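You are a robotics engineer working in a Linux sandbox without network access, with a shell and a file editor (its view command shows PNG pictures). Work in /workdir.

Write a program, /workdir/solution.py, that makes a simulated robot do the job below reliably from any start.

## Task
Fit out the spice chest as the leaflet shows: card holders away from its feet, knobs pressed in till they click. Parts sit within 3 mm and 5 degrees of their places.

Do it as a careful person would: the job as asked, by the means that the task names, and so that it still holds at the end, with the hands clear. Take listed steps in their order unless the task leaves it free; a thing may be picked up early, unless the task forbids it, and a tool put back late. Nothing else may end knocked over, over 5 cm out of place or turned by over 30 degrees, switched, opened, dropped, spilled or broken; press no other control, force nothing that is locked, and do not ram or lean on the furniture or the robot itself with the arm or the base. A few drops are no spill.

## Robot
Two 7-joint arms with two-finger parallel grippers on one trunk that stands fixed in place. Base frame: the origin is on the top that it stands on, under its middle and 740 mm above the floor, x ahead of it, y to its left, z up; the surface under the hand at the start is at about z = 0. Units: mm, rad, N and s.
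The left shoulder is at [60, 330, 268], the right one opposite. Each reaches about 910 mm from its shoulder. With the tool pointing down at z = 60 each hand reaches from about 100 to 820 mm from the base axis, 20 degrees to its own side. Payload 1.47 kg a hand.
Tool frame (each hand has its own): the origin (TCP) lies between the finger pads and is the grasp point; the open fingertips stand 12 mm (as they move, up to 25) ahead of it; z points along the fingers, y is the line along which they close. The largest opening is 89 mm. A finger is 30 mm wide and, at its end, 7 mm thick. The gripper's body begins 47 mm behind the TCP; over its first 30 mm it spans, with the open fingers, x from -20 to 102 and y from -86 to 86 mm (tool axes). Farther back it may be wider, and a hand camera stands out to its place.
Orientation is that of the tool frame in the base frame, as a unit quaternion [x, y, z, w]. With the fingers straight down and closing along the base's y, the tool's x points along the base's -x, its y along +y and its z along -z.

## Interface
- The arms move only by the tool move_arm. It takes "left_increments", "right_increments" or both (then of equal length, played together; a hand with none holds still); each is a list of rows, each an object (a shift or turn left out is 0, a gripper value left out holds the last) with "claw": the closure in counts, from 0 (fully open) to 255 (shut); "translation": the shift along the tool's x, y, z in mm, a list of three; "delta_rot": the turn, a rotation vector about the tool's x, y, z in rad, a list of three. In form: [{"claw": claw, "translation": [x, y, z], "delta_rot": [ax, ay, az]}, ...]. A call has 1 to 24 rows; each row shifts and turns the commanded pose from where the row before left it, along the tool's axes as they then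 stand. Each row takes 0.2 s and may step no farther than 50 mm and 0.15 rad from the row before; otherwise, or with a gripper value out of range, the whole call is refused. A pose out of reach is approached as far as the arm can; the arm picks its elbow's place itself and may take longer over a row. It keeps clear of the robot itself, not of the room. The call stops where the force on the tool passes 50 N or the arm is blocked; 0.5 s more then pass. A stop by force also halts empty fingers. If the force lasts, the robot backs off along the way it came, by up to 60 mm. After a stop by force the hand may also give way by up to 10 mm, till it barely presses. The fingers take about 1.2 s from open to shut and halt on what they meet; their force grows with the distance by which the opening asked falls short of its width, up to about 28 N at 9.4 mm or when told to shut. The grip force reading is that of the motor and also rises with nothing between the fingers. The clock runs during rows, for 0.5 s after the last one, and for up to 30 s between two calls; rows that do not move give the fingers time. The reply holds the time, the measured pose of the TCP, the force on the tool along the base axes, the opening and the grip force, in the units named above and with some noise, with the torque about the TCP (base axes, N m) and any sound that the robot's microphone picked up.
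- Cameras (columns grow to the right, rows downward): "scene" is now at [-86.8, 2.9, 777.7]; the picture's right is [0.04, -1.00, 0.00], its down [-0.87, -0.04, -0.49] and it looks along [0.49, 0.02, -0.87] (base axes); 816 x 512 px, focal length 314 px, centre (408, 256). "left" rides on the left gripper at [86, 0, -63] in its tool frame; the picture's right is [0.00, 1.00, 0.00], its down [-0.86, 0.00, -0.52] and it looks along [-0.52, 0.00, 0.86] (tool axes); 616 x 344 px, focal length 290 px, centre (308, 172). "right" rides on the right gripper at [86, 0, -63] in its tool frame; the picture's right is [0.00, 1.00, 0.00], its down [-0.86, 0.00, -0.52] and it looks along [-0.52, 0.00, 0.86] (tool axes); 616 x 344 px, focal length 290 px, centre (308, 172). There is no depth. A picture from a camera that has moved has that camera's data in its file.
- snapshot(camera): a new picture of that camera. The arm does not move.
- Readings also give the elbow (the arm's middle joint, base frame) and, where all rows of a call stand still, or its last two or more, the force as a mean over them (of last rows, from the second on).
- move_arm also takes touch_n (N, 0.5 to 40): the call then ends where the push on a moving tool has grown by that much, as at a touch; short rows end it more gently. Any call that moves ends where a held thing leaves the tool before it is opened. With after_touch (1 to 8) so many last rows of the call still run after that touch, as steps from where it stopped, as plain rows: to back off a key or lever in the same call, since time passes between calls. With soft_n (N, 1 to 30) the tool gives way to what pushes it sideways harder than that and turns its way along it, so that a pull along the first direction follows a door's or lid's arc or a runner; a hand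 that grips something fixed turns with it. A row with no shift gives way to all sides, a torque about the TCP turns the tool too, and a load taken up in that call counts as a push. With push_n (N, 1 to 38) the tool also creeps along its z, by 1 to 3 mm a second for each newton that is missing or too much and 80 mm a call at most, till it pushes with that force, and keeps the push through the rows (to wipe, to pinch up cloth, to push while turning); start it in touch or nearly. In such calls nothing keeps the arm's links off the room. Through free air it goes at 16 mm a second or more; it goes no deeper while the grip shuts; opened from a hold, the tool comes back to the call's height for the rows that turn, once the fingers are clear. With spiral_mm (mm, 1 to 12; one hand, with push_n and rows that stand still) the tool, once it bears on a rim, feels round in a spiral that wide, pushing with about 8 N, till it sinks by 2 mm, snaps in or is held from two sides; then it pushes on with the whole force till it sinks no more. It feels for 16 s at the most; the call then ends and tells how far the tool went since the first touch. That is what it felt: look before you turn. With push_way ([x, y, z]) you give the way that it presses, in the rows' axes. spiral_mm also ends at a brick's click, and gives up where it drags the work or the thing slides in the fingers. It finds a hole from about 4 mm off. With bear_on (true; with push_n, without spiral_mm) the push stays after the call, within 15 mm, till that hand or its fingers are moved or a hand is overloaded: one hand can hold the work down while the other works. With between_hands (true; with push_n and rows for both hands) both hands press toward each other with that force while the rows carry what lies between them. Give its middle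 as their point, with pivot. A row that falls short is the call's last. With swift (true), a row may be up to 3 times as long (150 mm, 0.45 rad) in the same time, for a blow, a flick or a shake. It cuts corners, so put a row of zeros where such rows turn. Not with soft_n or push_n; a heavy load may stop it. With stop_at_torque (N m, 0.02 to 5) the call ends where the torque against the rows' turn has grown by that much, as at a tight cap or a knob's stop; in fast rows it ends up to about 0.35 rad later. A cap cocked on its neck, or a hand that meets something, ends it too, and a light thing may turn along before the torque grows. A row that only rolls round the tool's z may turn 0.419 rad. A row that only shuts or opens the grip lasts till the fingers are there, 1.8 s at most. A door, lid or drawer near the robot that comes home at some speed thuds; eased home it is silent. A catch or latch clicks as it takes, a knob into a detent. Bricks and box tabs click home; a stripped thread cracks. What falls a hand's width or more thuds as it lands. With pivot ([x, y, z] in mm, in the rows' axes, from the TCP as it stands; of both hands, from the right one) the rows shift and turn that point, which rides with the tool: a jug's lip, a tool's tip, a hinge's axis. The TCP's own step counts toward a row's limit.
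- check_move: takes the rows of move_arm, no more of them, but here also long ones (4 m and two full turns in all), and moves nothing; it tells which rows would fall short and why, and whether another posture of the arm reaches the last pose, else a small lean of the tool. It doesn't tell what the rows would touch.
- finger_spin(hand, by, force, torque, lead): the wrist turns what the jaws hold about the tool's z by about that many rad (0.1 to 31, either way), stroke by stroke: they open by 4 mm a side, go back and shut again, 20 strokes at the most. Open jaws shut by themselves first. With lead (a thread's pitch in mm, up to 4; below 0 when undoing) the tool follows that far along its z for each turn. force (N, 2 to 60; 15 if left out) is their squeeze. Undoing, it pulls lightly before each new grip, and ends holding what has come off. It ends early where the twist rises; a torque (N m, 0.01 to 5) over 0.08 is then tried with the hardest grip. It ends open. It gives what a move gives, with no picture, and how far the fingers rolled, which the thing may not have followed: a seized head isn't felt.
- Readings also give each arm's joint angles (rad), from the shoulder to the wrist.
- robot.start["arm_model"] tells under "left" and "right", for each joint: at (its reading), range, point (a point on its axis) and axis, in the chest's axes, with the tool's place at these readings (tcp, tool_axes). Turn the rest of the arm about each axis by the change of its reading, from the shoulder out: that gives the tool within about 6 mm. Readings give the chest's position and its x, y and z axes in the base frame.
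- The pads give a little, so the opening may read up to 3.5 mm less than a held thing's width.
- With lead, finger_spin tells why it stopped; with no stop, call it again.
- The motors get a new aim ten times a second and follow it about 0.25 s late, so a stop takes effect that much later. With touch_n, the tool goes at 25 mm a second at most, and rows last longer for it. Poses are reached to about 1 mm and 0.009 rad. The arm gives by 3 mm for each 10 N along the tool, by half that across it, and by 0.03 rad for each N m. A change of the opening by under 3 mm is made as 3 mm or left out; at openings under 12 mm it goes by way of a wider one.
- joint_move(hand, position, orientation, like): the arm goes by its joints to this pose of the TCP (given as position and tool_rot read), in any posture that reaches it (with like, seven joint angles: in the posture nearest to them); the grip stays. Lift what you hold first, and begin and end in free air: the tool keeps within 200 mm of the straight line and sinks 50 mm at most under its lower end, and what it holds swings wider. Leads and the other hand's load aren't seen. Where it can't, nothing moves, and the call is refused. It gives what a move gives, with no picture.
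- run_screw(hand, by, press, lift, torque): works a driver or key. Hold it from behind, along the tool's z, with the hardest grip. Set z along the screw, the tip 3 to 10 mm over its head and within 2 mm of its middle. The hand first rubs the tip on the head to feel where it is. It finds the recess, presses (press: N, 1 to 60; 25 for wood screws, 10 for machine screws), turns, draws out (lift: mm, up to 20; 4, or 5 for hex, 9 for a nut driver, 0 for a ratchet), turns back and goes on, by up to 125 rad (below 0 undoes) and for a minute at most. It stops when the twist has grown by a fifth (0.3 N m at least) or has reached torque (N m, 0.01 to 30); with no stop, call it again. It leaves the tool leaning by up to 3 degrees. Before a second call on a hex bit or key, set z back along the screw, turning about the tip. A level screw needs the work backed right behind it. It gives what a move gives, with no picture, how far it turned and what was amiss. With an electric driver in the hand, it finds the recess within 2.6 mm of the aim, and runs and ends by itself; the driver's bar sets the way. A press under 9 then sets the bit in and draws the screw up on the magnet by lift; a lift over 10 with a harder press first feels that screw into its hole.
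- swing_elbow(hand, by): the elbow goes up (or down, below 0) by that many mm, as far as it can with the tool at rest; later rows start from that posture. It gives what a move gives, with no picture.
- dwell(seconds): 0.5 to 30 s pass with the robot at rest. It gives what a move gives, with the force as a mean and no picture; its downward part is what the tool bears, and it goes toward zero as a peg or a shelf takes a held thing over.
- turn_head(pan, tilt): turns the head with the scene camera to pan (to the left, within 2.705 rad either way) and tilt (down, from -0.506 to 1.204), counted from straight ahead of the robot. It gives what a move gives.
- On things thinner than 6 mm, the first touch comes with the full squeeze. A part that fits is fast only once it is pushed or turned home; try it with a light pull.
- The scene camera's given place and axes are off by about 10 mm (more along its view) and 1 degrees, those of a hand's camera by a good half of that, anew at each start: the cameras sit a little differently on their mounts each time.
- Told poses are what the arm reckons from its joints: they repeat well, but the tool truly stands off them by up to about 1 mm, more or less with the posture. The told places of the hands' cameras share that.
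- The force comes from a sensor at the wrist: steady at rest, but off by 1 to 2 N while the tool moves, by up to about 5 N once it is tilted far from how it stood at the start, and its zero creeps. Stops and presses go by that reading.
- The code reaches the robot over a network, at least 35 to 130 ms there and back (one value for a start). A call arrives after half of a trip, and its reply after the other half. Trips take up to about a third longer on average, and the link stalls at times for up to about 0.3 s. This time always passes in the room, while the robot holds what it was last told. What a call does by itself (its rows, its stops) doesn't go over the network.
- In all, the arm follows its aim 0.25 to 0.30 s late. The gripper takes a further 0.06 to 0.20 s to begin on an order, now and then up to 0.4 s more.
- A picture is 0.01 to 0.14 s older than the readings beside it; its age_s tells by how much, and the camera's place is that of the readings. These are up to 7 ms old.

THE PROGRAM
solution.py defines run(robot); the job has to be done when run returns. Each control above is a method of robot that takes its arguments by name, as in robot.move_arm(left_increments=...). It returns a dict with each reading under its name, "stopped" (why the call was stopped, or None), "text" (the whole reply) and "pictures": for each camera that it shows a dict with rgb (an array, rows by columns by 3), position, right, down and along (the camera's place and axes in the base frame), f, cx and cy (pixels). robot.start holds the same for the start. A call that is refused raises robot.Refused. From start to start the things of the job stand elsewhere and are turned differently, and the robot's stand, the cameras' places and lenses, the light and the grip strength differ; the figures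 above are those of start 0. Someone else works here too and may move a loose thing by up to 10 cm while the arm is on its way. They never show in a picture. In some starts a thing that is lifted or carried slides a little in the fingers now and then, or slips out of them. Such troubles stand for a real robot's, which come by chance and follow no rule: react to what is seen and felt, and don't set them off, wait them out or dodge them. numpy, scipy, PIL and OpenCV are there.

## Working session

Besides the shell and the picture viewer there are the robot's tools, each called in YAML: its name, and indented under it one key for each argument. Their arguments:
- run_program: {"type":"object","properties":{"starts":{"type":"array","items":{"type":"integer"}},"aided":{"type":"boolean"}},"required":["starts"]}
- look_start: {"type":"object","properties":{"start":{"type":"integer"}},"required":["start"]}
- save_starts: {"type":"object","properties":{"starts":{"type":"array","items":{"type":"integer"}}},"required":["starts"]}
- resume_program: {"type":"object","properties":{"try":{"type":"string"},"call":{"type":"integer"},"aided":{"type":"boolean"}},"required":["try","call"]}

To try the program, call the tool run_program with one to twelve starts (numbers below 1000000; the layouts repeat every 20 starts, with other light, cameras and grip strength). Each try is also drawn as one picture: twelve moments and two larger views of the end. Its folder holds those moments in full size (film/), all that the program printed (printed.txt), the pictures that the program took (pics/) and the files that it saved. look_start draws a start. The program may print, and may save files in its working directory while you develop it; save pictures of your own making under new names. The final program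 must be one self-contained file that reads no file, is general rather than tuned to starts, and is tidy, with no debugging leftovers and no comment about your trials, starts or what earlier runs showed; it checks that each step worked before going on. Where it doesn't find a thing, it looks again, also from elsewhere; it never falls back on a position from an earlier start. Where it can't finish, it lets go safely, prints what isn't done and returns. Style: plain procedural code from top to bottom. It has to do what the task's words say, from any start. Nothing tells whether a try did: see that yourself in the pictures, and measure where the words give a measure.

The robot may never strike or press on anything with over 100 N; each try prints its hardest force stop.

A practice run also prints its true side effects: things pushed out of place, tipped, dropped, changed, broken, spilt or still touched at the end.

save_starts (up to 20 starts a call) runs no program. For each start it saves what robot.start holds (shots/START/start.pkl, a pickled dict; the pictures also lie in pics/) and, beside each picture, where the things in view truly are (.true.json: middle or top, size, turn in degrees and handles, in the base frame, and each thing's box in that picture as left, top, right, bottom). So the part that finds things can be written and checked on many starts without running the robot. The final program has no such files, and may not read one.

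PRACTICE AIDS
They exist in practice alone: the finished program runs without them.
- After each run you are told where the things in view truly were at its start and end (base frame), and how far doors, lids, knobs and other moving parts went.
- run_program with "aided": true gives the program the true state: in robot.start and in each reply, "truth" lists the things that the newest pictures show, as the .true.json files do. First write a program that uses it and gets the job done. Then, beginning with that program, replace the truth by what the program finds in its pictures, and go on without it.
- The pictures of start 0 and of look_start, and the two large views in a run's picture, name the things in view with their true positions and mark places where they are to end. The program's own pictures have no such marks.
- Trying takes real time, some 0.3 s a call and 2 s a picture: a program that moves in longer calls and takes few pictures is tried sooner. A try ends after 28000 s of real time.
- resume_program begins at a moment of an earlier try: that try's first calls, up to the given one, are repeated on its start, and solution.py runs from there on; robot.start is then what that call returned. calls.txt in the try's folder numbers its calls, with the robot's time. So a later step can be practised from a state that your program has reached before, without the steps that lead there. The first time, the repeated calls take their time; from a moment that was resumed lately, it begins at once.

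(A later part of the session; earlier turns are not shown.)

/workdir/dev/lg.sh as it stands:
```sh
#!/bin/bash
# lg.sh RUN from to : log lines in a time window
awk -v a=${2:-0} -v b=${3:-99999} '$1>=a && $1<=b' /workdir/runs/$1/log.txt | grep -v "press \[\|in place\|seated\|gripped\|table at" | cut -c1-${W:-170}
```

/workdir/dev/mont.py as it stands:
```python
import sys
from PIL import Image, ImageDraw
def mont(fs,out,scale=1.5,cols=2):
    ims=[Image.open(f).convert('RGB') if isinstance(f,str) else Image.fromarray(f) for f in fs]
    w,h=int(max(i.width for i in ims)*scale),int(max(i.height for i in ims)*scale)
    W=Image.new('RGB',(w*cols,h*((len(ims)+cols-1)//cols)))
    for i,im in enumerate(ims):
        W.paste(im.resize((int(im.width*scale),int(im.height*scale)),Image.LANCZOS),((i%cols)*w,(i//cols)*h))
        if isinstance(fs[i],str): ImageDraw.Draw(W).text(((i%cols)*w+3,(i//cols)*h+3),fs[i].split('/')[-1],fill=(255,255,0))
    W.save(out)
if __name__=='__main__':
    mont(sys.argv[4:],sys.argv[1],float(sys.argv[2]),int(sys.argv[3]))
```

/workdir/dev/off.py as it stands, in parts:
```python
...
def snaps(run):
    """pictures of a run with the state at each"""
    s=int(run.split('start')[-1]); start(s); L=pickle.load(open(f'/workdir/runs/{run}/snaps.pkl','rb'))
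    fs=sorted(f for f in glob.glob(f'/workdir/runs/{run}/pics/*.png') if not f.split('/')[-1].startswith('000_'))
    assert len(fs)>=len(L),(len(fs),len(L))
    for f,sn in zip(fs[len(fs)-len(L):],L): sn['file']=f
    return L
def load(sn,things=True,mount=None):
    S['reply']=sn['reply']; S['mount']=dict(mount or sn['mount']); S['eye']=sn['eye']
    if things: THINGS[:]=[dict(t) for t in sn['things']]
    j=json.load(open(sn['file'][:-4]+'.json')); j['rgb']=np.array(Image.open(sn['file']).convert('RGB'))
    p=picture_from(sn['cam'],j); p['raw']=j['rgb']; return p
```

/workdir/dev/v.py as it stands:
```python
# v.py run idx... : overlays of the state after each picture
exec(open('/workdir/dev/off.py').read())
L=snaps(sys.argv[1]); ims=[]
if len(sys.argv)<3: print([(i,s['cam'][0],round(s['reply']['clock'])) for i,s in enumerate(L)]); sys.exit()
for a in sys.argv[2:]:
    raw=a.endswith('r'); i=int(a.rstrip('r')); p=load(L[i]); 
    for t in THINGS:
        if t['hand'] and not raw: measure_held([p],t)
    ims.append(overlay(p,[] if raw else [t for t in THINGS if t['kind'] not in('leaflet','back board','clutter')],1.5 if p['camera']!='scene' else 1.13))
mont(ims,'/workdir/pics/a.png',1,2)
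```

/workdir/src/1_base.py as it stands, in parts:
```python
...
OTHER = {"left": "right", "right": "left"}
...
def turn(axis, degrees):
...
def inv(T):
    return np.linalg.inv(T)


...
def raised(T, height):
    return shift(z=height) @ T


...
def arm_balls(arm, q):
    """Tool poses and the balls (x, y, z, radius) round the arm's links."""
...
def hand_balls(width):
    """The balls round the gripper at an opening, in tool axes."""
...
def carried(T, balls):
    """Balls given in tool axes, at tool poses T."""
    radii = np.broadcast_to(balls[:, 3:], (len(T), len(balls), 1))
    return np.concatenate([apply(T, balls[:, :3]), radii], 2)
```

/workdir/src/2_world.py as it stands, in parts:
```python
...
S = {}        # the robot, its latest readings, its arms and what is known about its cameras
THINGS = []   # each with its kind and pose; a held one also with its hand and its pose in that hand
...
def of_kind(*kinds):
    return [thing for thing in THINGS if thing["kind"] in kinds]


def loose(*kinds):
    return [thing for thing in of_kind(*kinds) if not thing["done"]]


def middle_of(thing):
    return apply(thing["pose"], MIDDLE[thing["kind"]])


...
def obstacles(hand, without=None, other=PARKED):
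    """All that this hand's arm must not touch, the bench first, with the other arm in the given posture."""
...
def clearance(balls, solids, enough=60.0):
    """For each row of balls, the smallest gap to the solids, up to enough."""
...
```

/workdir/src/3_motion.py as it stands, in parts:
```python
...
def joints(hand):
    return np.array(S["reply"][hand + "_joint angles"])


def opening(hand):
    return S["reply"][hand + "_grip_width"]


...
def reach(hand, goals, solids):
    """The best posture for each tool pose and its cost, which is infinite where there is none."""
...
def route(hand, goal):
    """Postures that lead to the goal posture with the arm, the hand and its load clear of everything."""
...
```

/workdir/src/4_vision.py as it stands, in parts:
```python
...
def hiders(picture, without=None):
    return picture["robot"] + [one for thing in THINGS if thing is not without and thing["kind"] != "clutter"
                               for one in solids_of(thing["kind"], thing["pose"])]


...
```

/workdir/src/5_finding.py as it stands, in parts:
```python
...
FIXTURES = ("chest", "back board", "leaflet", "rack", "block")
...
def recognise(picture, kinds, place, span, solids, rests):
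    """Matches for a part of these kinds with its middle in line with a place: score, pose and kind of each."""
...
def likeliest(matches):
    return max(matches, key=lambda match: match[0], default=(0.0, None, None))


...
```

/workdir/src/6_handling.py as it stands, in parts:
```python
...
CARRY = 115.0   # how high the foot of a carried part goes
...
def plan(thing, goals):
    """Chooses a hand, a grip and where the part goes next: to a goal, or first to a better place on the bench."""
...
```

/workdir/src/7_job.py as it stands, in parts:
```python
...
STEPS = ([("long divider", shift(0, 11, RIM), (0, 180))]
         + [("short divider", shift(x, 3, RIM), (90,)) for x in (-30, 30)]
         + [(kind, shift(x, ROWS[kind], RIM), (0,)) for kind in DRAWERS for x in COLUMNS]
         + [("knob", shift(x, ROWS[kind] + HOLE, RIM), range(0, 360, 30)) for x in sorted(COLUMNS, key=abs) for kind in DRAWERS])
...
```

View /workdir/runs/022_start1/film.png

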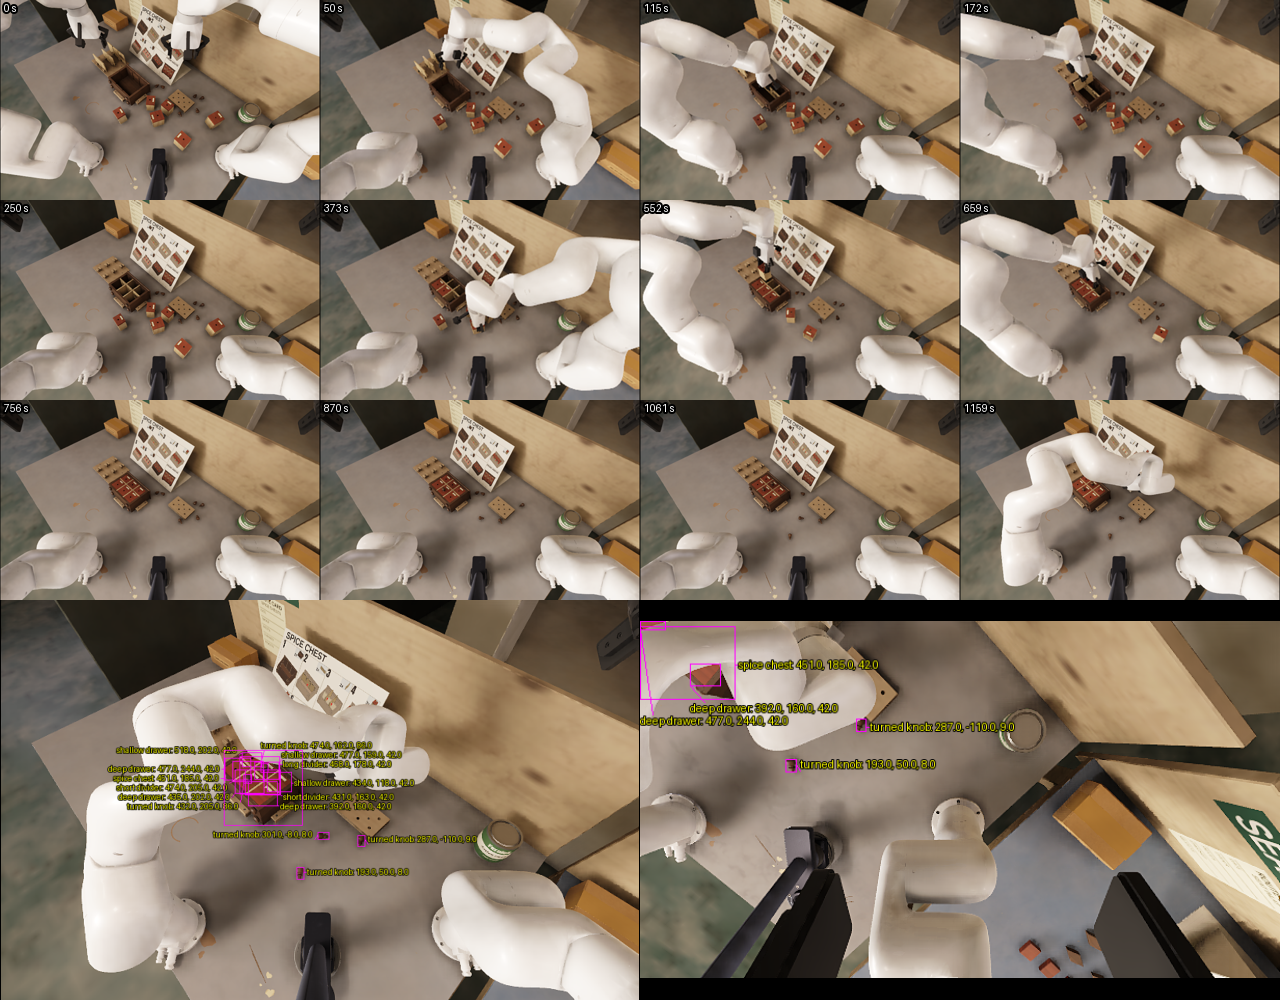

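```bash
cd /workdir && cat > dev/r1.py <<'EOF'
exec(open('/workdir/dev/off.py').read())
L=snaps('022_start1')
def who(hand,q,solids,balls):
    T,links=arm_balls(S['arms'][hand],q)
    out=[]
    for name,B in (('arm',links),('hand',carried(T,balls))):
        g=[clearance(B,[s],200)[0] for s in solids]; k=int(np.argmin(g))
        out.append((name,round(g[k],1),k,inv(solids[k][0])[:3,3].round(),solids[k][1]))
    return out
p=load(L[70]); S['bench']=p
p=load(L[71]); S['arms']=L[71]['arms']
print([(t['kind'],t['pose'][:3,3].round()) for t in THINGS if t['kind'] in FIXTURES+('clutter',)])
thing=min(loose('knob'),key=lambda t:np.linalg.norm(t['pose'][:2,3]-[471,-6])); inspectpose=recognise(p,('knob',),middle_of(thing),20,hiders(p,thing),slice(1)); thing['pose']=likeliest(inspectpose)[1]
kind,place,spins=STEPS[9]
goals=[of_kind("chest")[0]["pose"] @ place @ turn("z", spin) for spin in spins]
hand,how,pose,inc=plan(thing,goals)
T=raised(thing['pose']@how['pose'],CARRY)
q,c=reach(hand,T[None],obstacles(hand)); print(hand,q,c,joints(hand),T)
sol=obstacles(hand,other=joints(OTHER[hand])); b=hand_balls(opening(hand))
print(who(hand,joints(hand),sol,b)); print(who(hand,q[0],sol,b))
for s in np.linspace(0,1,11): print(s,who(hand,joints(hand)*(1-s)+s*q[0],sol,b))
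t=time.time()
try: print(route(hand,q[0]))
except Trouble as e: print(e)
print(time.time()-t)
EOF
python3 dev/r1.py
```

```text
[('chest', array([450., 186.,   0.])), ('back board', array([ 734., -134.,   -0.])), ('leaflet', array([645.,  74.,  -0.])), ('rack', array([666., 341.,  -0.])), ('block', array([ 367., -122.,    0.])), ('clutter', array([995., 349.,   0.])), ('clutter', array([ 269., -443.,    0.]))]
right [[ 0.88  0.15 -0.53  2.56 -1.01 -0.5   0.62]] [0.73] [ 0.  -0.8 -0.   1.5  0.   2.1  0. ] [[  0.45   0.77   0.45 455.12]
 [  0.55  -0.64   0.55 -25.57]
 [  0.71  -0.    -0.71 145.91]
 [  0.     0.     0.     1.  ]]
[('arm', np.float64(39.8), 3, array([  60., -330.,   55.]), array([ 0.,  0., 55.])), ('hand', np.float64(200.0), 0, array([   0.,    0., -250.]), array([3000., 3000.,  250.]))]
[('arm', np.float64(21.3), 107, array([466., -16., 283.]), array([0., 0., 0.])), ('hand', np.float64(-68.2), 107, array([466., -16., 283.]), array([0., 0., 0.]))]
0.0 [('arm', np.float64(39.8), 3, array([  60., -330.,   55.]), array([ 0.,  0., 55.])), ('hand', np.float64(200.0), 0, array([   0.,    0., -250.]), array([3000., 3000.,  250.]))]
0.1 [('arm', np.float64(39.8), 3, array([  60., -330.,   55.]), array([ 0.,  0., 55.])), ('hand', np.float64(189.9), 27, array([ 736., -136.,  215.]), array([2000.,   15.,  215.]))]
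0.2 [('arm', np.float64(39.8), 3, array([  60., -330.,   55.]), array([ 0.,  0., 55.])), ('hand', np.float64(136.7), 27, array([ 736., -136.,  215.]), array([2000.,   15.,  215.]))]
0.30000000000000004 [('arm', np.float64(39.8), 3, array([  60., -330.,   55.]), array([ 0.,  0., 55.])), ('hand', np.float64(96.3), 27, array([ 736., -136.,  215.]), array([2000.,   15.,  215.]))]
0.4 [('arm', np.float64(39.8), 3, array([  60., -330.,   55.]), array([ 0.,  0., 55.])), ('hand', np.float64(40.7), 27, array([ 736., -136.,  215.]), array([2000.,   15.,  215.]))]
0.5 [('arm', np.float64(39.8), 3, array([  60., -330.,   55.]), array([ 0.,  0., 55.])), ('hand', np.float64(-3.5), 27, array([ 736., -136.,  215.]), array([2000.,   15.,  215.]))]
0.6000000000000001 [('arm', np.float64(39.8), 3, array([  60., -330.,   55.]), array([ 0.,  0., 55.])), ('hand', np.float64(-13.0), 27, array([ 736., -136.,  215.]), array([2000.,   15.,  215.]))]
0.7000000000000001 [('arm', np.float64(39.8), 3, array([  60., -330.,   55.]), array([ 0.,  0., 55.])), ('hand', np.float64(-14.0), 27, array([ 736., -136.,  215.]), array([2000.,   15.,  215.]))]
0.8 [('arm', np.float64(36.0), 106, array([466., -16., 333.]), array([0., 0., 0.])), ('hand', np.float64(-8.2), 107, array([466., -16., 283.]), array([0., 0., 0.]))]
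0.9 [('arm', np.float64(9.6), 106, array([466., -16., 333.]), array([0., 0., 0.])), ('hand', np.float64(-53.2), 112, array([465., -16., 228.]), array([0., 0., 0.]))]
1.0 [('arm', np.float64(21.3), 107, array([466., -16., 283.]), array([0., 0., 0.])), ('hand', np.float64(-68.2), 107, array([466., -16., 283.]), array([0., 0., 0.]))]
no free way for the arm
0.06428694725036621
```

```bash
cd /workdir && sed -i 's/^T=raised(thing/hand="left"\nT=raised(thing/' dev/r1.py && python3 dev/r1.py | cut -c1-220
```

```text
[('chest', array([450., 186.,   0.])), ('back board', array([ 734., -134.,   -0.])), ('leaflet', array([645.,  74.,  -0.])), ('rack', array([666., 341.,  -0.])), ('block', array([ 367., -122.,    0.])), ('clutter', array
left [[ 1.02  0.48 -0.    1.75 -0.76  1.32  2.26]] [0.23] [ 0.67  0.4   0.04  1.97 -0.02  0.77 -0.85] [[  0.45   0.77   0.45 455.12]
 [  0.55  -0.64   0.55 -25.57]
 [  0.71  -0.    -0.71 145.91]
 [  0.     0.     0.     1.  ]]
[('arm', np.float64(39.8), 2, array([ 60., 330.,  55.]), array([ 0.,  0., 55.])), ('hand', np.float64(44.7), 28, array([694.,  23., 130.]), array([210. , 148.5,   1.5]))]
[('arm', np.float64(39.8), 2, array([ 60., 330.,  55.]), array([ 0.,  0., 55.])), ('hand', np.float64(61.5), 28, array([694.,  23., 130.]), array([210. , 148.5,   1.5]))]
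0.0 [('arm', np.float64(39.8), 2, array([ 60., 330.,  55.]), array([ 0.,  0., 55.])), ('hand', np.float64(44.7), 28, array([694.,  23., 130.]), array([210. , 148.5,   1.5]))]
0.1 [('arm', np.float64(39.8), 2, array([ 60., 330.,  55.]), array([ 0.,  0., 55.])), ('hand', np.float64(45.6), 28, array([694.,  23., 130.]), array([210. , 148.5,   1.5]))]
0.2 [('arm', np.float64(39.8), 2, array([ 60., 330.,  55.]), array([ 0.,  0., 55.])), ('hand', np.float64(32.7), 28, array([694.,  23., 130.]), array([210. , 148.5,   1.5]))]
0.30000000000000004 [('arm', np.float64(39.8), 2, array([ 60., 330.,  55.]), array([ 0.,  0., 55.])), ('hand', np.float64(24.1), 28, array([694.,  23., 130.]), array([210. , 148.5,   1.5]))]
0.4 [('arm', np.float64(39.8), 2, array([ 60., 330.,  55.]), array([ 0.,  0., 55.])), ('hand', np.float64(25.0), 28, array([694.,  23., 130.]), array([210. , 148.5,   1.5]))]
0.5 [('arm', np.float64(39.8), 2, array([ 60., 330.,  55.]), array([ 0.,  0., 55.])), ('hand', np.float64(31.0), 19, array([503., 133.,  42.]), array([104.  ,   4.05,  41.5 ]))]
0.6000000000000001 [('arm', np.float64(39.8), 2, array([ 60., 330.,  55.]), array([ 0.,  0., 55.])), ('hand', np.float64(32.7), 19, array([503., 133.,  42.]), array([104.  ,   4.05,  41.5 ]))]
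0.7000000000000001 [('arm', np.float64(39.8), 2, array([ 60., 330.,  55.]), array([ 0.,  0., 55.])), ('hand', np.float64(40.1), 19, array([503., 133.,  42.]), array([104.  ,   4.05,  41.5 ]))]
0.8 [('arm', np.float64(39.8), 2, array([ 60., 330.,  55.]), array([ 0.,  0., 55.])), ('hand', np.float64(49.6), 19, array([503., 133.,  42.]), array([104.  ,   4.05,  41.5 ]))]
0.9 [('arm', np.float64(39.8), 2, array([ 60., 330.,  55.]), array([ 0.,  0., 55.])), ('hand', np.float64(59.6), 19, array([503., 133.,  42.]), array([104.  ,   4.05,  41.5 ]))]
1.0 [('arm', np.float64(39.8), 2, array([ 60., 330.,  55.]), array([ 0.,  0., 55.])), ('hand', np.float64(61.5), 28, array([694.,  23., 130.]), array([210. , 148.5,   1.5]))]
no free way for the arm
0.09642815589904785
```

```bash
cd /workdir && W=190 dev/lg.sh 022_start3 660 697 | cut -c1-150; W=190 dev/lg.sh 022_start3 1076 1450| cut -c1-150;  python3 dev/v.py 022_start3 | tr -d ' ' | fold -w 200 | tail -6
```

```text
 664.8    touch -0.78 True
 669.5 DONE shallow drawer
 673.8    part? knob 0.59 [-82.5 420.   10. ] (array([-96.93, 438.99,   6.85]), array([-0.97,  0.  ,  0.24]))
 673.8    part? knob 0.81 [637.5 -47.5  10. ] (array([647.79, -48.92,   6.85]), array([-0.97, -0.  ,  0.24]))
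 673.8    part? knob 0.79 [762.5 277.5  10. ] (array([771.52, 284.91,   6.85]), array([-0.97, -0.  ,  0.24]))
 673.8    part? knob 0.61 [150.  75.  10.] (array([160.8 ,  81.81,  12.85]), array([-0.97,  0.  ,  0.24]))
 673.8    part? knob 0.73 [605.  -72.5  10. ] (array([606.04, -85.36,   6.85]), array([-0.97,  0.  ,  0.24]))
 673.8    part? knob 0.87 [700.  -52.5  10. ] (array([712.2 , -53.49,   6.85]), array([-0.97,  0.  ,  0.24]))
 673.8    part? knob 0.74 [855.   47.5  10. ] (array([864.13,  48.8 ,   6.85]), array([-0.97,  0.  ,  0.24]))
 673.8    part? knob 0.86 [577.5 120.   10. ] (array([583.66, 120.97,   6.85]), array([-0.97, -0.  ,  0.24]))
 673.8    part? knob 0.48 [205.  90.  10.] (array([199.37,  95.63,   6.85]), array([-0.97,  0.  ,  0.24]))
 673.8    part? knob 0.58 [152.5  15.   10. ] (array([160.34,  26.05,  12.85]), array([-0.97, -0.  ,  0.24]))
 673.8    part? knob 0.44 [85.  57.5 10. ] (array([81.07, 66.66,  6.85]), array([-0.97, -0.  ,  0.24]))
 673.8    part? knob 0.55 [155. 155.  10.] (array([159.34, 160.86,  12.85]), array([-0.97, -0.  ,  0.24]))
 673.8    part? knob 0.56 [152.5 100.   10. ] (array([173.25,  85.53,   6.85]), array([-0.97,  0.  ,  0.24]))
 673.8    part? knob 0.45 [ 92.5 120.   10. ] (array([ 83.94, 142.15,  12.85]), array([-0.97,  0.  ,  0.24]))
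 673.8    part? knob 0.52 [67.5 77.5 10. ] (array([93.42, 72.92, 12.85]), array([-0.97,  0.  ,  0.24]))
 673.8    part? knob 0.51 [160.  122.5  10. ] (array([153.  , 138.45,  12.85]), array([-0.97,  0.  ,  0.24]))
 673.8    part? knob 0.47 [ 62.5 145.   10. ] (array([ 84.53, 148.17,   6.85]), array([-0.97,  0.  ,  0.24]))
 673.8    part? knob 0.52 [145.  40.  10.] (array([168.33,  23.58,  12.85]), array([-0.97,  0.  ,  0.24]))
 673.8    part? knob 0.41 [117.5  20.   10. ] (array([96.89, 25.87,  6.85]), array([-0.97,  0.  ,  0.24]))
 673.8    part? knob 0.49 [185.  112.5  10. ] (array([162.31,  97.32,  12.85]), array([-0.97,  0.  ,  0.24]))
 695.5 inspect knob -> knob 0.85 0.84 [714.11 -52.01   6.85] [-0.97  0.    0.24] 167
 695.5 PLAN knob right True 1.07 [714.11 -52.01   6.85] -> [399.76   9.27  80.  ] lean 38 width 19.00
1076.0 DONE knob
1085.2 inspect knob -> knob 0.62 0.59 [162.77  80.91  12.85] [-0.97 -0.    0.24] 79
1092.4 inspect knob -> knob 0.51 0.59 [162.77  80.91  12.85] [-0.97 -0.    0.24] 79
1099.2 inspect knob -> knob 0.47 0.59 [181.24  85.61  12.85] [-0.97 -0.    0.24] 177
1109.6    part? knob 0.69 [410.  30.  90.] (array([413.87,  35.03,  86.85]), array([-0.97, -0.  ,  0.24]))
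1109.6    part? knob 0.69 [410.   52.5  90. ] (array([413.27,  54.43,  86.85]), array([-0.97, -0.  ,  0.24]))
1109.6    part? knob 0.65 [372.5  30.   90. ] (array([375.34,  35.51,  86.85]), array([-0.97, -0.  ,  0.24]))
1109.6    part? knob 0.61 [432.5  30.   90. ] (array([433.17,  34.08,  86.85]), array([-0.97,  0.  ,  0.24]))
1109.6    part? knob 0.62 [372.5  57.5  90. ] (array([373.81,  70.53,  86.85]), array([-0.97, -0.  ,  0.24]))
1109.6    part? knob 0.64 [432.5  60.   90. ] (array([449.89,  55.57,  86.85]), array([-0.97,  0.  ,  0.24]))
1109.6    part? knob 0.68 [352.5  32.5  90. ] (array([355.86,  35.9 ,  86.85]), array([-0.97, -0.  ,  0.24]))
1109.6    part? knob 0.68 [347.5  52.5  90. ] (array([354.63,  69.11,  86.85]), array([-0.97,  0.  ,  0.24]))
1109.6    part? knob 0.58 [450.  70.  90.] (array([434.77,  80.56,  86.85]), array([-0.97, -0.  ,  0.24]))
1109.6    part? knob 0.72 [377.5 -20.   90. ] (array([389.31, -22.44,  86.85]), array([-0.97,  0.  ,  0.24]))
1109.6    part? knob 0.70 [430. -25.  90.] (array([416.2 , -23.47,  86.85]), array([-0.97, -0.  ,  0.24]))
1109.6    part? knob 0.78 [377.5 105.   90. ] (array([387.97, 106.43,  86.85]), array([-0.97,  0.  ,  0.24]))
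1142.8 inspect knob -> knob 0.67 0.63 [382.57  99.88  86.85] [-0.97  0.    0.24] 2
1154.9 inspect knob -> knob 0.55 0.63 [410.15 106.43  86.85] [-0.97  0.    0.24] 170
1167.0 inspect knob -> knob 0.56 0.63 [382.57  99.88  86.85] [-0.97  0.    0.24] 2
1175.1 inspect knob -> knob 0.67 0.64 [375.56   1.86  86.85] [-0.97 -0.    0.24] -73
1188.1 inspect knob -> knob 0.59 0.64 [375.56   1.86  86.85] [-0.97 -0.    0.24] -73
1201.8 inspect knob -> knob 0.60 0.75 [375.56   1.86  86.85] [-0.97 -0.    0.24] -73
1201.8 PLAN knob right False 10.47 [375.56   1.86  86.85] -> [ 393.21 -211.76    6.85] lean 0 width 19.00
1217.9    before grip knob 0.38 0.82 [-0.05  8.26  0.04] 0.33
1217.9 TROUBLE the knob is no longer where it was
1224.2    gone knob 0.55 1.00 [375.56   1.86  86.85]
1229.1 inspect knob -> knob 0.64 0.63 [407.74 -22.62  86.85] [-0.97  0.    0.24] 8
1241.0 inspect knob -> knob 0.48 0.63 [459.19 -23.05  86.85] [-0.97  0.    0.24] 170
1253.4 inspect knob -> knob 0.54 0.66 [435.09   0.95  86.85] [-0.97 -0.    0.24] -75
1260.6 inspect knob -> knob 0.57 0.55 [406.76  21.51  86.85] [-0.97  0.    0.24] -156
1273.5 inspect knob -> knob 0.51 0.55 [399.76  13.59 102.  ] [-0. -0. -1.] -128
1286.8 inspect knob -> knob 0.52 0.55 [399.76  13.59 102.  ] [-0. -0. -1.] -128
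1293.1 inspect knob -> knob 0.50 0.51 [402.09  70.85 102.  ] [ 0. -0. -1.] -166
1297.6 inspect knob -> knob 0.55 0.52 [330.49  74.02  86.85] [-0.97  0.    0.24] -13
1301.9 inspect knob -> knob 0.59 0.50 [329.52  15.07  86.85] [-0.97  0.    0.24] 11
1301.9 PLAN knob left False 7.99 [329.52  15.07  86.85] -> [ 388.24 -206.79    6.85] lean 0 width 26.58
1309.2    before grip knob 0.43 0.40 [-6.82 -5.81 -0.01] 3.33
1309.2 TROUBLE the knob is no longer where it was
1319.4 inspect knob -> knob 0.55 0.55 [380.02  22.57  86.85] [-0.97  0.    0.24] 78
1329.8 inspect knob -> knob 0.52 0.57 [394.19  20.8  102.  ] [-0.  0. -1.] 86
1340.7 inspect knob -> knob 0.51 0.60 [401.65   9.49  86.85] [-0.97  0.    0.24] 131
1346.8 inspect knob -> knob 0.71 0.65 [437.18  69.03  86.85] [-0.97 -0.    0.24] -82
1357.6 inspect knob -> knob 0.54 0.65 [437.18  69.03  86.85] [-0.97 -0.    0.24] -82
1368.1 inspect knob -> knob 0.52 0.65 [437.18  69.03  86.85] [-0.97 -0.    0.24] -82
1373.3 inspect knob -> knob 0.45 0.46 [399.19  71.1  102.  ] [-0. -0. -1.] 103
1377.7 inspect knob -> knob 0.55 0.53 [424.61  23.37  86.85] [-0.97 -0.    0.24] 103
1389.5 inspect knob -> knob 0.53 0.53 [458.72  13.17 102.  ] [-0.  0. -1.] 121
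1400.8 inspect knob -> knob 0.50 0.59 [458.72  13.17 102.  ] [-0.  0. -1.] 121
1406.6 inspect knob -> knob 0.74 0.68 [452.08  96.05  86.85] [-0.97  0.    0.24] -169
1417.0 inspect knob -> knob 0.60 0.68 [452.08  96.05  86.85] [-0.97  0.    0.24] -169
1427.2 inspect knob -> knob 0.62 0.68 [457.28 101.1   86.85] [-0.97  0.    0.24] -160
1427.2 PLAN knob left True 1.07 [457.28 101.1   86.85] -> [459.88  69.15  80.  ] lean 38 width 19.00
1437.8    before grip knob 0.58 1.00 [-4.3   1.7  -0.01] 1.97
1446.1 TROUBLE the fingers did not get hold of the knob
),(108,'l',1167),(109,'l',1175),(110,'r',1188),(111,'l',1202),(112,'r',1218),(113,'s',1224),(114,'l',1229),(115,'r',1241),(116,'l',1253),(117,'l',1261),(118,'r',1274),(119,'l',1287),(120,'l',1293),(12
1,'l',1298),(122,'l',1302),(123,'l',1309),(124,'s',1315),(125,'l',1319),(126,'r',1330),(127,'l',1341),(128,'l',1347),(129,'r',1358),(130,'l',1368),(131,'l',1373),(132,'l',1378),(133,'r',1390),(134,'l'
,1401),(135,'l',1407),(136,'r',1417),(137,'l',1427),(138,'l',1438),(139,'s',1454),(140,'l',1459),(141,'l',1464),(142,'r',1477),(143,'l',1489),(144,'r',1503),(145,'s',1521),(146,'l',1524),(147,'r',1536
),(148,'l',1547),(149,'r',1562),(150,'s',1569),(151,'l',1573),(152,'r',1585),(153,'l',1598),(154,'l',1609),(155,'s',1627),(156,'l',1630),(157,'r',1643),(158,'l',1656),(159,'r',1672),(160,'s',1680),(16
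1,'l',1685),(162,'r',1697),(163,'l',1709),(164,'r',1725),(165,'s',1743),(166,'l',1747),(167,'r',1759),(168,'l',1771),(169,'l',1783),(170,'s',1800),(171,'l',1804),(172,'r',1815),(173,'l',1826),(174,'l'
,1837),(175,'s',1856),(176,'l',1862),(177,'r',1873),(178,'l',1884),(179,'l',1896),(180,'s',1911),(181,'l',1915),(182,'r',1927),(183,'l',1938),(184,'l',1950)]
```

View /workdir/runs/022_start3/film.png

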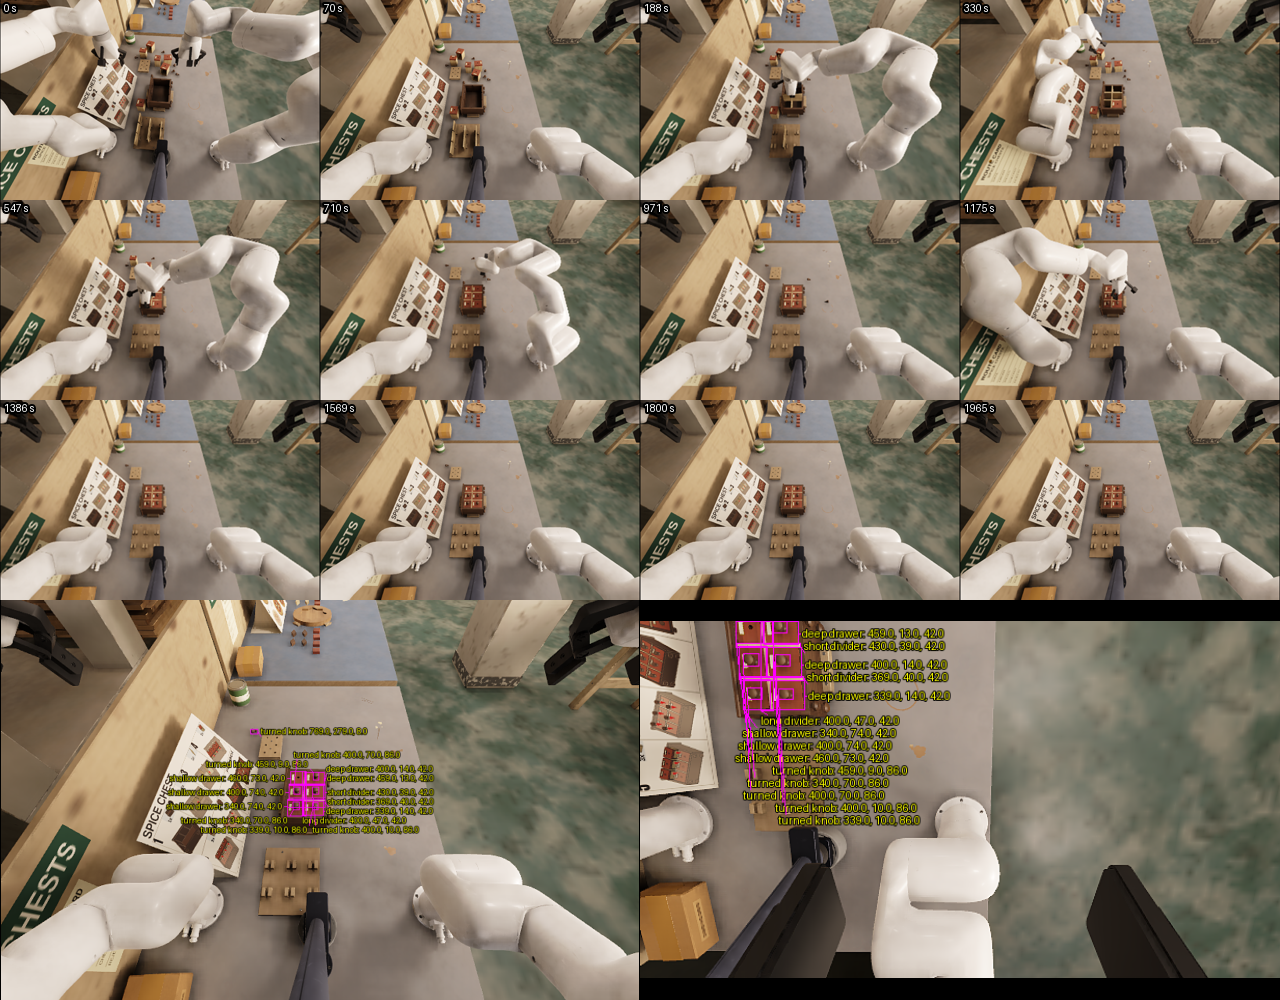

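```bash
cd /workdir && grep -n "gone\|inspect" runs/022_start3/log.txt | head -40 | cut -c1-150; echo; W=150 dev/lg.sh 022_start4 50 420 | grep -v "peck\|chest \|held\|touch"
```

```text
76: 267.1 inspect deep drawer -> deep drawer 0.87 0.87 [623.23  26.28  74.  ] [-0. -0.  1.] 73
89: 316.7 inspect deep drawer -> deep drawer 0.76 0.74 [877.52 169.7   74.  ] [0. 0. 1.] 72
90: 329.8 inspect deep drawer -> deep drawer 0.81 0.87 [877.52 169.7   74.  ] [0. 0. 1.] 72
96: 369.3 inspect deep drawer -> deep drawer 0.82 0.83 [ 400.83 -200.16   74.  ] [-0. -0.  1.] 0
109: 423.4 inspect deep drawer -> deep drawer 0.84 0.84 [724.84   8.73  74.  ] [-0.  0.  1.] -173
115: 469.4 inspect deep drawer -> deep drawer 0.82 0.82 [ 399.63 -199.22   74.  ] [-0. -0.  1.] 0
128: 522.9 inspect shallow drawer -> shallow drawer 0.90 0.90 [297.95 155.87  74.  ] [ 0. -0.  1.] -4
141: 570.2 inspect shallow drawer -> shallow drawer 0.77 0.79 [789.59 218.84  74.  ] [-0.  0.  1.] -94
142: 579.3 inspect shallow drawer -> shallow drawer 0.85 0.89 [790.88 217.58  74.  ] [-0.  0.  1.] -94
155: 631.0 inspect shallow drawer -> shallow drawer 0.86 0.86 [710.39  90.36  74.  ] [-0. -0.  1.] -4
188: 695.5 inspect knob -> knob 0.85 0.84 [714.11 -52.01   6.85] [-0.97  0.    0.24] 167
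206: 747.3 inspect knob -> knob 0.79 0.80 [584.52 123.63   6.85] [-0.97  0.    0.24] -167
207: 756.5 inspect knob -> knob 0.84 0.91 [585.55 122.5    6.85] [-0.97 -0.    0.24] -168
213: 809.0 inspect knob -> knob 0.92 0.90 [ 387.76 -206.94    6.85] [-0.97  0.    0.24] 29
231: 871.4 inspect knob -> knob 0.81 0.83 [634.07 -35.6    6.85] [-0.97 -0.    0.24] -56
249: 922.1    gone knob 0.56 0.74 [160.34  26.05  12.85]
250: 928.9 inspect knob -> knob 0.88 0.89 [855.55  63.45   6.85] [-0.97  0.    0.24] -78
256: 975.5 inspect knob -> knob 0.93 0.93 [ 401.29 -186.02    6.85] [-0.97  0.    0.24] -90
273:1033.8 inspect knob -> knob 0.88 0.89 [607.99 -81.77   6.85] [-0.97 -0.    0.24] 85
291:1085.2 inspect knob -> knob 0.62 0.59 [162.77  80.91  12.85] [-0.97 -0.    0.24] 79
292:1092.4 inspect knob -> knob 0.51 0.59 [162.77  80.91  12.85] [-0.97 -0.    0.24] 79
293:1099.2 inspect knob -> knob 0.47 0.59 [181.24  85.61  12.85] [-0.97 -0.    0.24] 177
306:1142.8 inspect knob -> knob 0.67 0.63 [382.57  99.88  86.85] [-0.97  0.    0.24] 2
307:1154.9 inspect knob -> knob 0.55 0.63 [410.15 106.43  86.85] [-0.97  0.    0.24] 170
308:1167.0 inspect knob -> knob 0.56 0.63 [382.57  99.88  86.85] [-0.97  0.    0.24] 2
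309:1175.1 inspect knob -> knob 0.67 0.64 [375.56   1.86  86.85] [-0.97 -0.    0.24] -73
310:1188.1 inspect knob -> knob 0.59 0.64 [375.56   1.86  86.85] [-0.97 -0.    0.24] -73
311:1201.8 inspect knob -> knob 0.60 0.75 [375.56   1.86  86.85] [-0.97 -0.    0.24] -73
315:1224.2    gone knob 0.55 1.00 [375.56   1.86  86.85]
316:1229.1 inspect knob -> knob 0.64 0.63 [407.74 -22.62  86.85] [-0.97  0.    0.24] 8
317:1241.0 inspect knob -> knob 0.48 0.63 [459.19 -23.05  86.85] [-0.97  0.    0.24] 170
318:1253.4 inspect knob -> knob 0.54 0.66 [435.09   0.95  86.85] [-0.97 -0.    0.24] -75
319:1260.6 inspect knob -> knob 0.57 0.55 [406.76  21.51  86.85] [-0.97  0.    0.24] -156
320:1273.5 inspect knob -> knob 0.51 0.55 [399.76  13.59 102.  ] [-0. -0. -1.] -128
321:1286.8 inspect knob -> knob 0.52 0.55 [399.76  13.59 102.  ] [-0. -0. -1.] -128
322:1293.1 inspect knob -> knob 0.50 0.51 [402.09  70.85 102.  ] [ 0. -0. -1.] -166
323:1297.6 inspect knob -> knob 0.55 0.52 [330.49  74.02  86.85] [-0.97  0.    0.24] -13
324:1301.9 inspect knob -> knob 0.59 0.50 [329.52  15.07  86.85] [-0.97  0.    0.24] 11
328:1319.4 inspect knob -> knob 0.55 0.55 [380.02  22.57  86.85] [-0.97  0.    0.24] 78
329:1329.8 inspect knob -> knob 0.52 0.57 [394.19  20.8  102.  ] [-0.  0. -1.] 86

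  58.8 fixture back board 0.66 0.83 (array([ 734.72, -132.88,   -0.  ]), np.float64(-134.9))
  58.8 fixture leaflet 0.76 1.00 (array([641.38,  78.15,  -0.  ]), np.float64(-137.5))
  58.8 fixture rack 0.77 0.93 (array([665.48, 342.32,  -0.  ]), np.float64(-135.0))
  58.8 fixture block 0.91 1.00 (array([ 368.55, -122.66,    0.  ]), np.float64(-134.7))
  73.8 rack [0.43 0.84 0.76 0.5  0.82 0.76 0.87 0.66 0.66]
  80.1    part? deep drawer 0.81 [243.12  37.5   37.  ] (array([236.08,  35.61,  74.  ]), array([-0.,  0.,  1.]))
  80.1    part? deep drawer 0.82 [ 417.5 -255.    37. ] (array([ 409.33, -258.69,   74.  ]), array([ 0., -0.,  1.]))
  80.1    part? deep drawer 0.74 [ 164.38 -142.5    37.  ] (array([ 153.39, -134.22,   74.  ]), array([0., 0., 1.]))
  80.1    part? shallow drawer 0.87 [260.   256.88  37.  ] (array([267.09, 261.16,  74.  ]), array([ 0., -0.,  1.]))
  80.1    part? shallow drawer 0.86 [321.88  65.62  37.  ] (array([321.37,  75.75,  74.  ]), array([-0., -0.,  1.]))
  80.1    part? shallow drawer 0.82 [389.38   9.38  37.  ] (array([394.2 ,   3.78,  74.  ]), array([ 0., -0.,  1.]))
  80.1    part? shallow drawer 0.43 [603.12  20.62  37.  ] (array([611.58,   8.4 ,  74.  ]), array([0., 0., 1.]))
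  80.1    part? deep drawer 0.37 [513.12 -35.62  37.  ] (array([525.7 , -42.95,  74.  ]), array([0., 0., 1.]))
  80.1 PLAN long divider left True 0.45 [713.98 296.9   80.  ] -> [458.24 178.33  80.  ] lean 0 width 6.00
  94.5    before grip long divider 0.84 0.85 [-0.89  0.22 -0.13] 0.45
 138.2 DONE long divider
 143.0 PLAN short divider left True 0.45 [621.98 388.41  80.  ] -> [473.78 205.21  80.  ] lean 0 width 6.00
 150.7    before grip short divider 0.83 0.98 [-2.31 -1.42 -0.15] 0.25
 161.8    view failed
 194.8 DONE short divider
 199.3 PLAN short divider left True 0.45 [668.21 342.46  80.  ] -> [431.38 162.75  80.  ] lean 0 width 6.00
 207.8    before grip short divider 0.78 0.91 [-2.27 -1.73  0.01] 0.12
 219.1    view failed
 219.1    view failed
 252.2 DONE short divider
 256.5    view failed
 256.5    view failed
 256.5    view failed
 256.5    view failed
 261.1 inspect deep drawer -> deep drawer 0.91 0.90 [235.49  36.55  74.  ] [0. 0. 1.] 92
 261.1 PLAN deep drawer left True 0.45 [235.49  36.55  74.  ] -> [476.58 244.81  80.  ] lean 0 width 53.00
 273.4    before grip deep drawer 0.88 1.00 [ 0.38 -0.    0.68] 0.02
 308.8 DONE deep drawer
 313.3    part? deep drawer 0.82 [ 417.5 -255.    37. ] (array([ 409.34, -258.67,   74.  ]), array([ 0., -0.,  1.]))
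 313.3    part? deep drawer 0.38 [518.75 -30.    37.  ] (array([526.48, -42.07,  74.  ]), array([0., 0., 1.]))
 313.3    part? shallow drawer 0.43 [603.12  20.62  37.  ] (array([611.29,   8.35,  74.  ]), array([0., 0., 1.]))
 313.3    view failed
 313.3    view failed
 313.3    view failed
 313.3    view failed
 320.3 inspect deep drawer -> deep drawer 0.89 0.89 [ 152.77 -132.38   74.  ] [0. 0. 1.] 51
 320.3 PLAN deep drawer right True 2.04 [ 152.77 -132.38   74.  ] -> [434.18 202.35  80.  ] lean 0 width 53.00
 334.3    before grip deep drawer 0.86 1.00 [0.6  0.87 1.11] 0.47
 372.7 DONE deep drawer
 377.4    part? deep drawer 0.82 [ 417.5 -255.    37. ] (array([ 409.33, -258.72,   74.  ]), array([ 0., -0.,  1.]))
 377.4    part? deep drawer 0.37 [518.75 -30.    37.  ] (array([525.59, -42.99,  74.  ]), array([-0., -0.,  1.]))
 377.4    part? shallow drawer 0.43 [603.12  20.62  37.  ] (array([614.53,  12.68,  74.  ]), array([ 0., -0.,  1.]))
 377.4    view failed
 377.4    view failed
 377.4    view failed
 377.4    view failed
 384.5 inspect shallow drawer -> shallow drawer 0.88 0.88 [266.45 260.93  74.  ] [ 0. -0.  1.] -58
 388.7 inspect shallow drawer -> shallow drawer 0.92 0.92 [320.22  76.21  74.  ] [ 0. -0.  1.] -42
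 391.6 inspect shallow drawer -> shallow drawer 0.88 0.88 [392.79   5.94  74.  ] [-0. -0.  1.] -113
 397.2    part? deep drawer 0.49 [365. 120.  25.] (array([326.12,  85.01,  74.  ]), array([0., 0., 1.]))
 397.2    part? shallow drawer 0.63 [590.  307.5  25. ] (array([566.51, 328.3 ,   0.  ]), array([ 0.,  0., -1.]))
 397.2    part? deep drawer 0.61 [627.5 270.   25. ] (array([627.74, 273.37,  -0.  ]), array([ 0., -0., -1.]))
 397.2    part? shallow drawer 0.35 [702.5 150.   25. ] (array([698.15, 156.78,  22.5 ]), array([ 0.,  1., -0.]))
```

```bash
cd /workdir && grep -c "view failed" runs/022_*/log.txt; W=150 dev/lg.sh 022_start6 70 210; W=150 dev/lg.sh 022_start6 360 496
```

```text
runs/022_start0/log.txt:0
runs/022_start1/log.txt:9
runs/022_start2/log.txt:4
runs/022_start3/log.txt:0
runs/022_start4/log.txt:19
runs/022_start6/log.txt:1
  74.3    part? deep drawer 0.88 [ 85.62 105.    37.  ] (array([ 89.6 , 104.85,  74.  ]), array([-0.,  0.,  1.]))
  74.3    part? deep drawer 0.85 [282.5  110.62  37.  ] (array([289.02, 105.18,  74.  ]), array([ 0., -0.,  1.]))
  74.3    part? deep drawer 0.85 [ 141.88 -176.25   37.  ] (array([ 143.32, -184.28,   74.  ]), array([ 0., -0.,  1.]))
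  74.3    part? shallow drawer 0.82 [ 423.12 -159.38   37.  ] (array([ 423.69, -167.69,   74.  ]), array([0., 0., 1.]))
  74.3    part? shallow drawer 0.80 [215.  15.  37.] (array([217.11,  22.07,  74.  ]), array([ 0., -0.,  1.]))
  74.3    part? deep drawer 0.43 [451.25 189.38  37.  ] (array([463.26, 175.09,  74.  ]), array([-0., -0.,  1.]))
  74.3    part? shallow drawer 0.81 [395.   358.12  37.  ] (array([388.19, 356.52,  74.  ]), array([-0.,  0.,  1.]))
  74.3    part? deep drawer 0.37 [468.12 296.25  37.  ] (array([483.86, 292.54,  74.  ]), array([ 0., -0.,  1.]))
  74.3 PLAN long divider left True 2.74 [346.41 565.15  80.  ] -> [247.71 299.72  80.  ] lean 30 width 6.00
  86.5    before grip long divider 0.70 0.79 [-0.38  8.03 -0.21] 0.04
  86.5 TROUBLE the long divider is no longer where it was
  98.2 inspect long divider -> long divider 0.86 0.86 [345.02 566.18  80.  ] [ 0. -0.  1.] 90
  98.2 PLAN long divider left True 2.74 [345.02 566.18  80.  ] -> [247.71 299.72  80.  ] lean 30 width 6.00
 106.4    before grip long divider 0.86 0.80 [-0.15 -1.65  0.12] 0.33
 117.8    chest 0.87 [ 0.21 -0.25  0.18] [ 0.05 -0.05 -0.03]
 121.5    chest 0.61 [ 0.24 -0.76 -0.39] [-0.04  0.11 -0.17]
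 125.0    held long divider 0.84 0.64 [ 0.67 -1.23  0.28] [-0.21  0.3   0.27]
 128.7    peck 0 at 71.57 [-0.3  0.2  0.3] True
 131.4    peck 1 at 71.77 [-0.3  0.5 -0.4] True
 133.8    peck 2 at 72.57 [ 0.1 -0.1 -0.2] True
 136.8    peck 3 at 71.17 [-0.6  0.2  0.2] True
 139.4    peck 4 at 71.07 [ 0.7  0.1 -0.8] True
 141.8    peck 5 at 72.57 [ 0.  -0.4 -0.4] True
 144.7    peck 6 at 70.97 [-0.3  0.1  0.4] True
 147.0    peck 7 at 72.77 [0.1 0.1 0.5] True
 150.0    peck 8 at 71.07 [-0.4  0.   0.3] True
 152.7    peck 9 at 71.37 [ 0.3 -0.1 -0.8] True
 153.5    chest 0.80 [ 0.15 -0.55  0.1 ] [0.   0.02 0.06]
 157.9    chest 0.63 [0.3  0.24 0.23] [-0.02  0.1  -0.19]
 162.1    held long divider 0.84 0.68 [ 0.84 -1.72 -0.05] [-0.28  0.26  0.3 ]
 165.6    peck 0 at 72.05 [ 0.3 -0.1 -0.6] True
 168.2    peck 1 at 72.05 [0.1 0.2 0.1] True
 170.6    peck 2 at 73.65 [ 0.3 -0.2 -0.1] True
 173.8    peck 3 at 70.75 [-0.5  0.1  0.3] True
 176.2    peck 4 at 72.85 [0.1 0.1 0.1] True
 178.7    peck 5 at 73.25 [0.3 0.  0.2] True
 187.5    peck 6 at -0.05 [ 0.3 -0.2  1.5] False
 204.9    touch -0.58 True
 209.8 DONE long divider
 364.0 inspect deep drawer -> deep drawer 0.80 0.80 [ 89.79 107.04  74.  ] [ 0. -0.  1.] -67
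 364.0 PLAN deep drawer left True 3.46 [ 89.79 107.04  74.  ] -> [213.73 359.74  80.  ] lean 15 width 53.00
 370.2    before grip deep drawer 0.87 1.00 [0.74 0.32 1.38] 0.37
 382.6    chest 0.84 [-0.4   0.93  0.89] [ 0.09 -0.03  0.25]
 382.6    held deep drawer 0.59 0.64 [-1.66 -0.08  4.93] [ 0.01 -3.8  -0.05]
 386.4    peck 0 at 55.49 [ 0.  -0.9  0.1] True
 388.8    peck 1 at 56.89 [0.  0.  0.1] True
 391.8    peck 2 at 55.29 [ 0.  -0.3  0. ] True
 394.2    peck 3 at 56.59 [ 0.2 -0.3  0.2] True
 397.1    peck 4 at 55.29 [0.  0.  0.2] True
 399.8    peck 5 at 55.49 [ 0.1 -0.4  0. ] True
 402.2    peck 6 at 56.89 [ 0.1 -0.2 -0.1] True
 405.3    peck 7 at 55.49 [0.2 0.1 0.3] True
 408.0    peck 8 at 55.49 [-0.3 -0.3  0.4] True
 410.4    peck 9 at 56.59 [ 0.3  0.  -0.2] True
 411.2    chest 0.83 [-0.32  0.85  1.04] [ 0.09 -0.03  0.23]
 411.2    held deep drawer 0.59 0.63 [-1.58 -0.15  4.76] [ 0.01 -3.85 -0.08]
 415.9    peck 0 at 55.20 [ 0.  -0.2  0.7] True
 418.2    peck 1 at 56.60 [ 0.4 -0.3 -0.1] True
 421.2    peck 2 at 55.50 [ 0.  -0.3  0.6] True
 423.7    peck 3 at 56.50 [0.4 0.1 0. ] True
 426.6    peck 4 at 55.30 [ 0.3 -0.2  0.3] True
 429.3    peck 5 at 55.40 [0.3 0.  0.2] True
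 431.6    peck 6 at 56.60 [ 0.3 -0.1 -0.1] True
 434.7    peck 7 at 55.50 [-0.1 -0.1  0.3] True
 437.0    peck 8 at 57.00 [0.1 0.2 0. ] True
 440.1    peck 9 at 55.40 [ 0.1 -0.8  0.1] True
 440.9    chest 0.86 [-0.52  0.69  1.08] [ 0.1  -0.02  0.22]
 440.9    held deep drawer 0.60 0.63 [-1.67 -0.2   4.72] [-0.03 -3.73 -0.14]
 444.4    peck 0 at 56.79 [ 0.  -0.2 -0.1] True
 447.3    peck 1 at 55.29 [ 0.  -1.1  0.3] True
 450.1    peck 2 at 55.39 [ 0.  -0.2  0. ] True
 452.5    peck 3 at 56.89 [-0.2 -0.2 -0.1] True
 455.5    peck 4 at 55.29 [ 0.3 -0.1  0.1] True
 458.2    peck 5 at 55.49 [ 0.1 -0.3  0.1] True
 460.5    peck 6 at 56.79 [ 0.2 -0.3 -0.2] True
 463.4    peck 7 at 55.29 [ 0.  -0.1 -0.3] True
 465.8    peck 8 at 56.19 [ 0.3 -0.2 -0.1] True
 468.4    peck 9 at 56.69 [ 0.2  0.2 -0.8] True
 468.4 TROUBLE the deep drawer does not go in
 474.9    held deep drawer 0.79 0.93 [ 2.58 -0.83  2.2 ] [ 0.07 -2.52 -0.05]
 481.2    put down at 2.39
 495.6 inspect deep drawer -> deep drawer 0.82 0.81 [ 141.74 -178.14   74.  ] [0. 0. 1.] -131
 495.6 PLAN deep drawer left False 6.90 [ 141.74 -178.14   74.  ] -> [ 250. -150.   74.] lean 45 width 61.00
```

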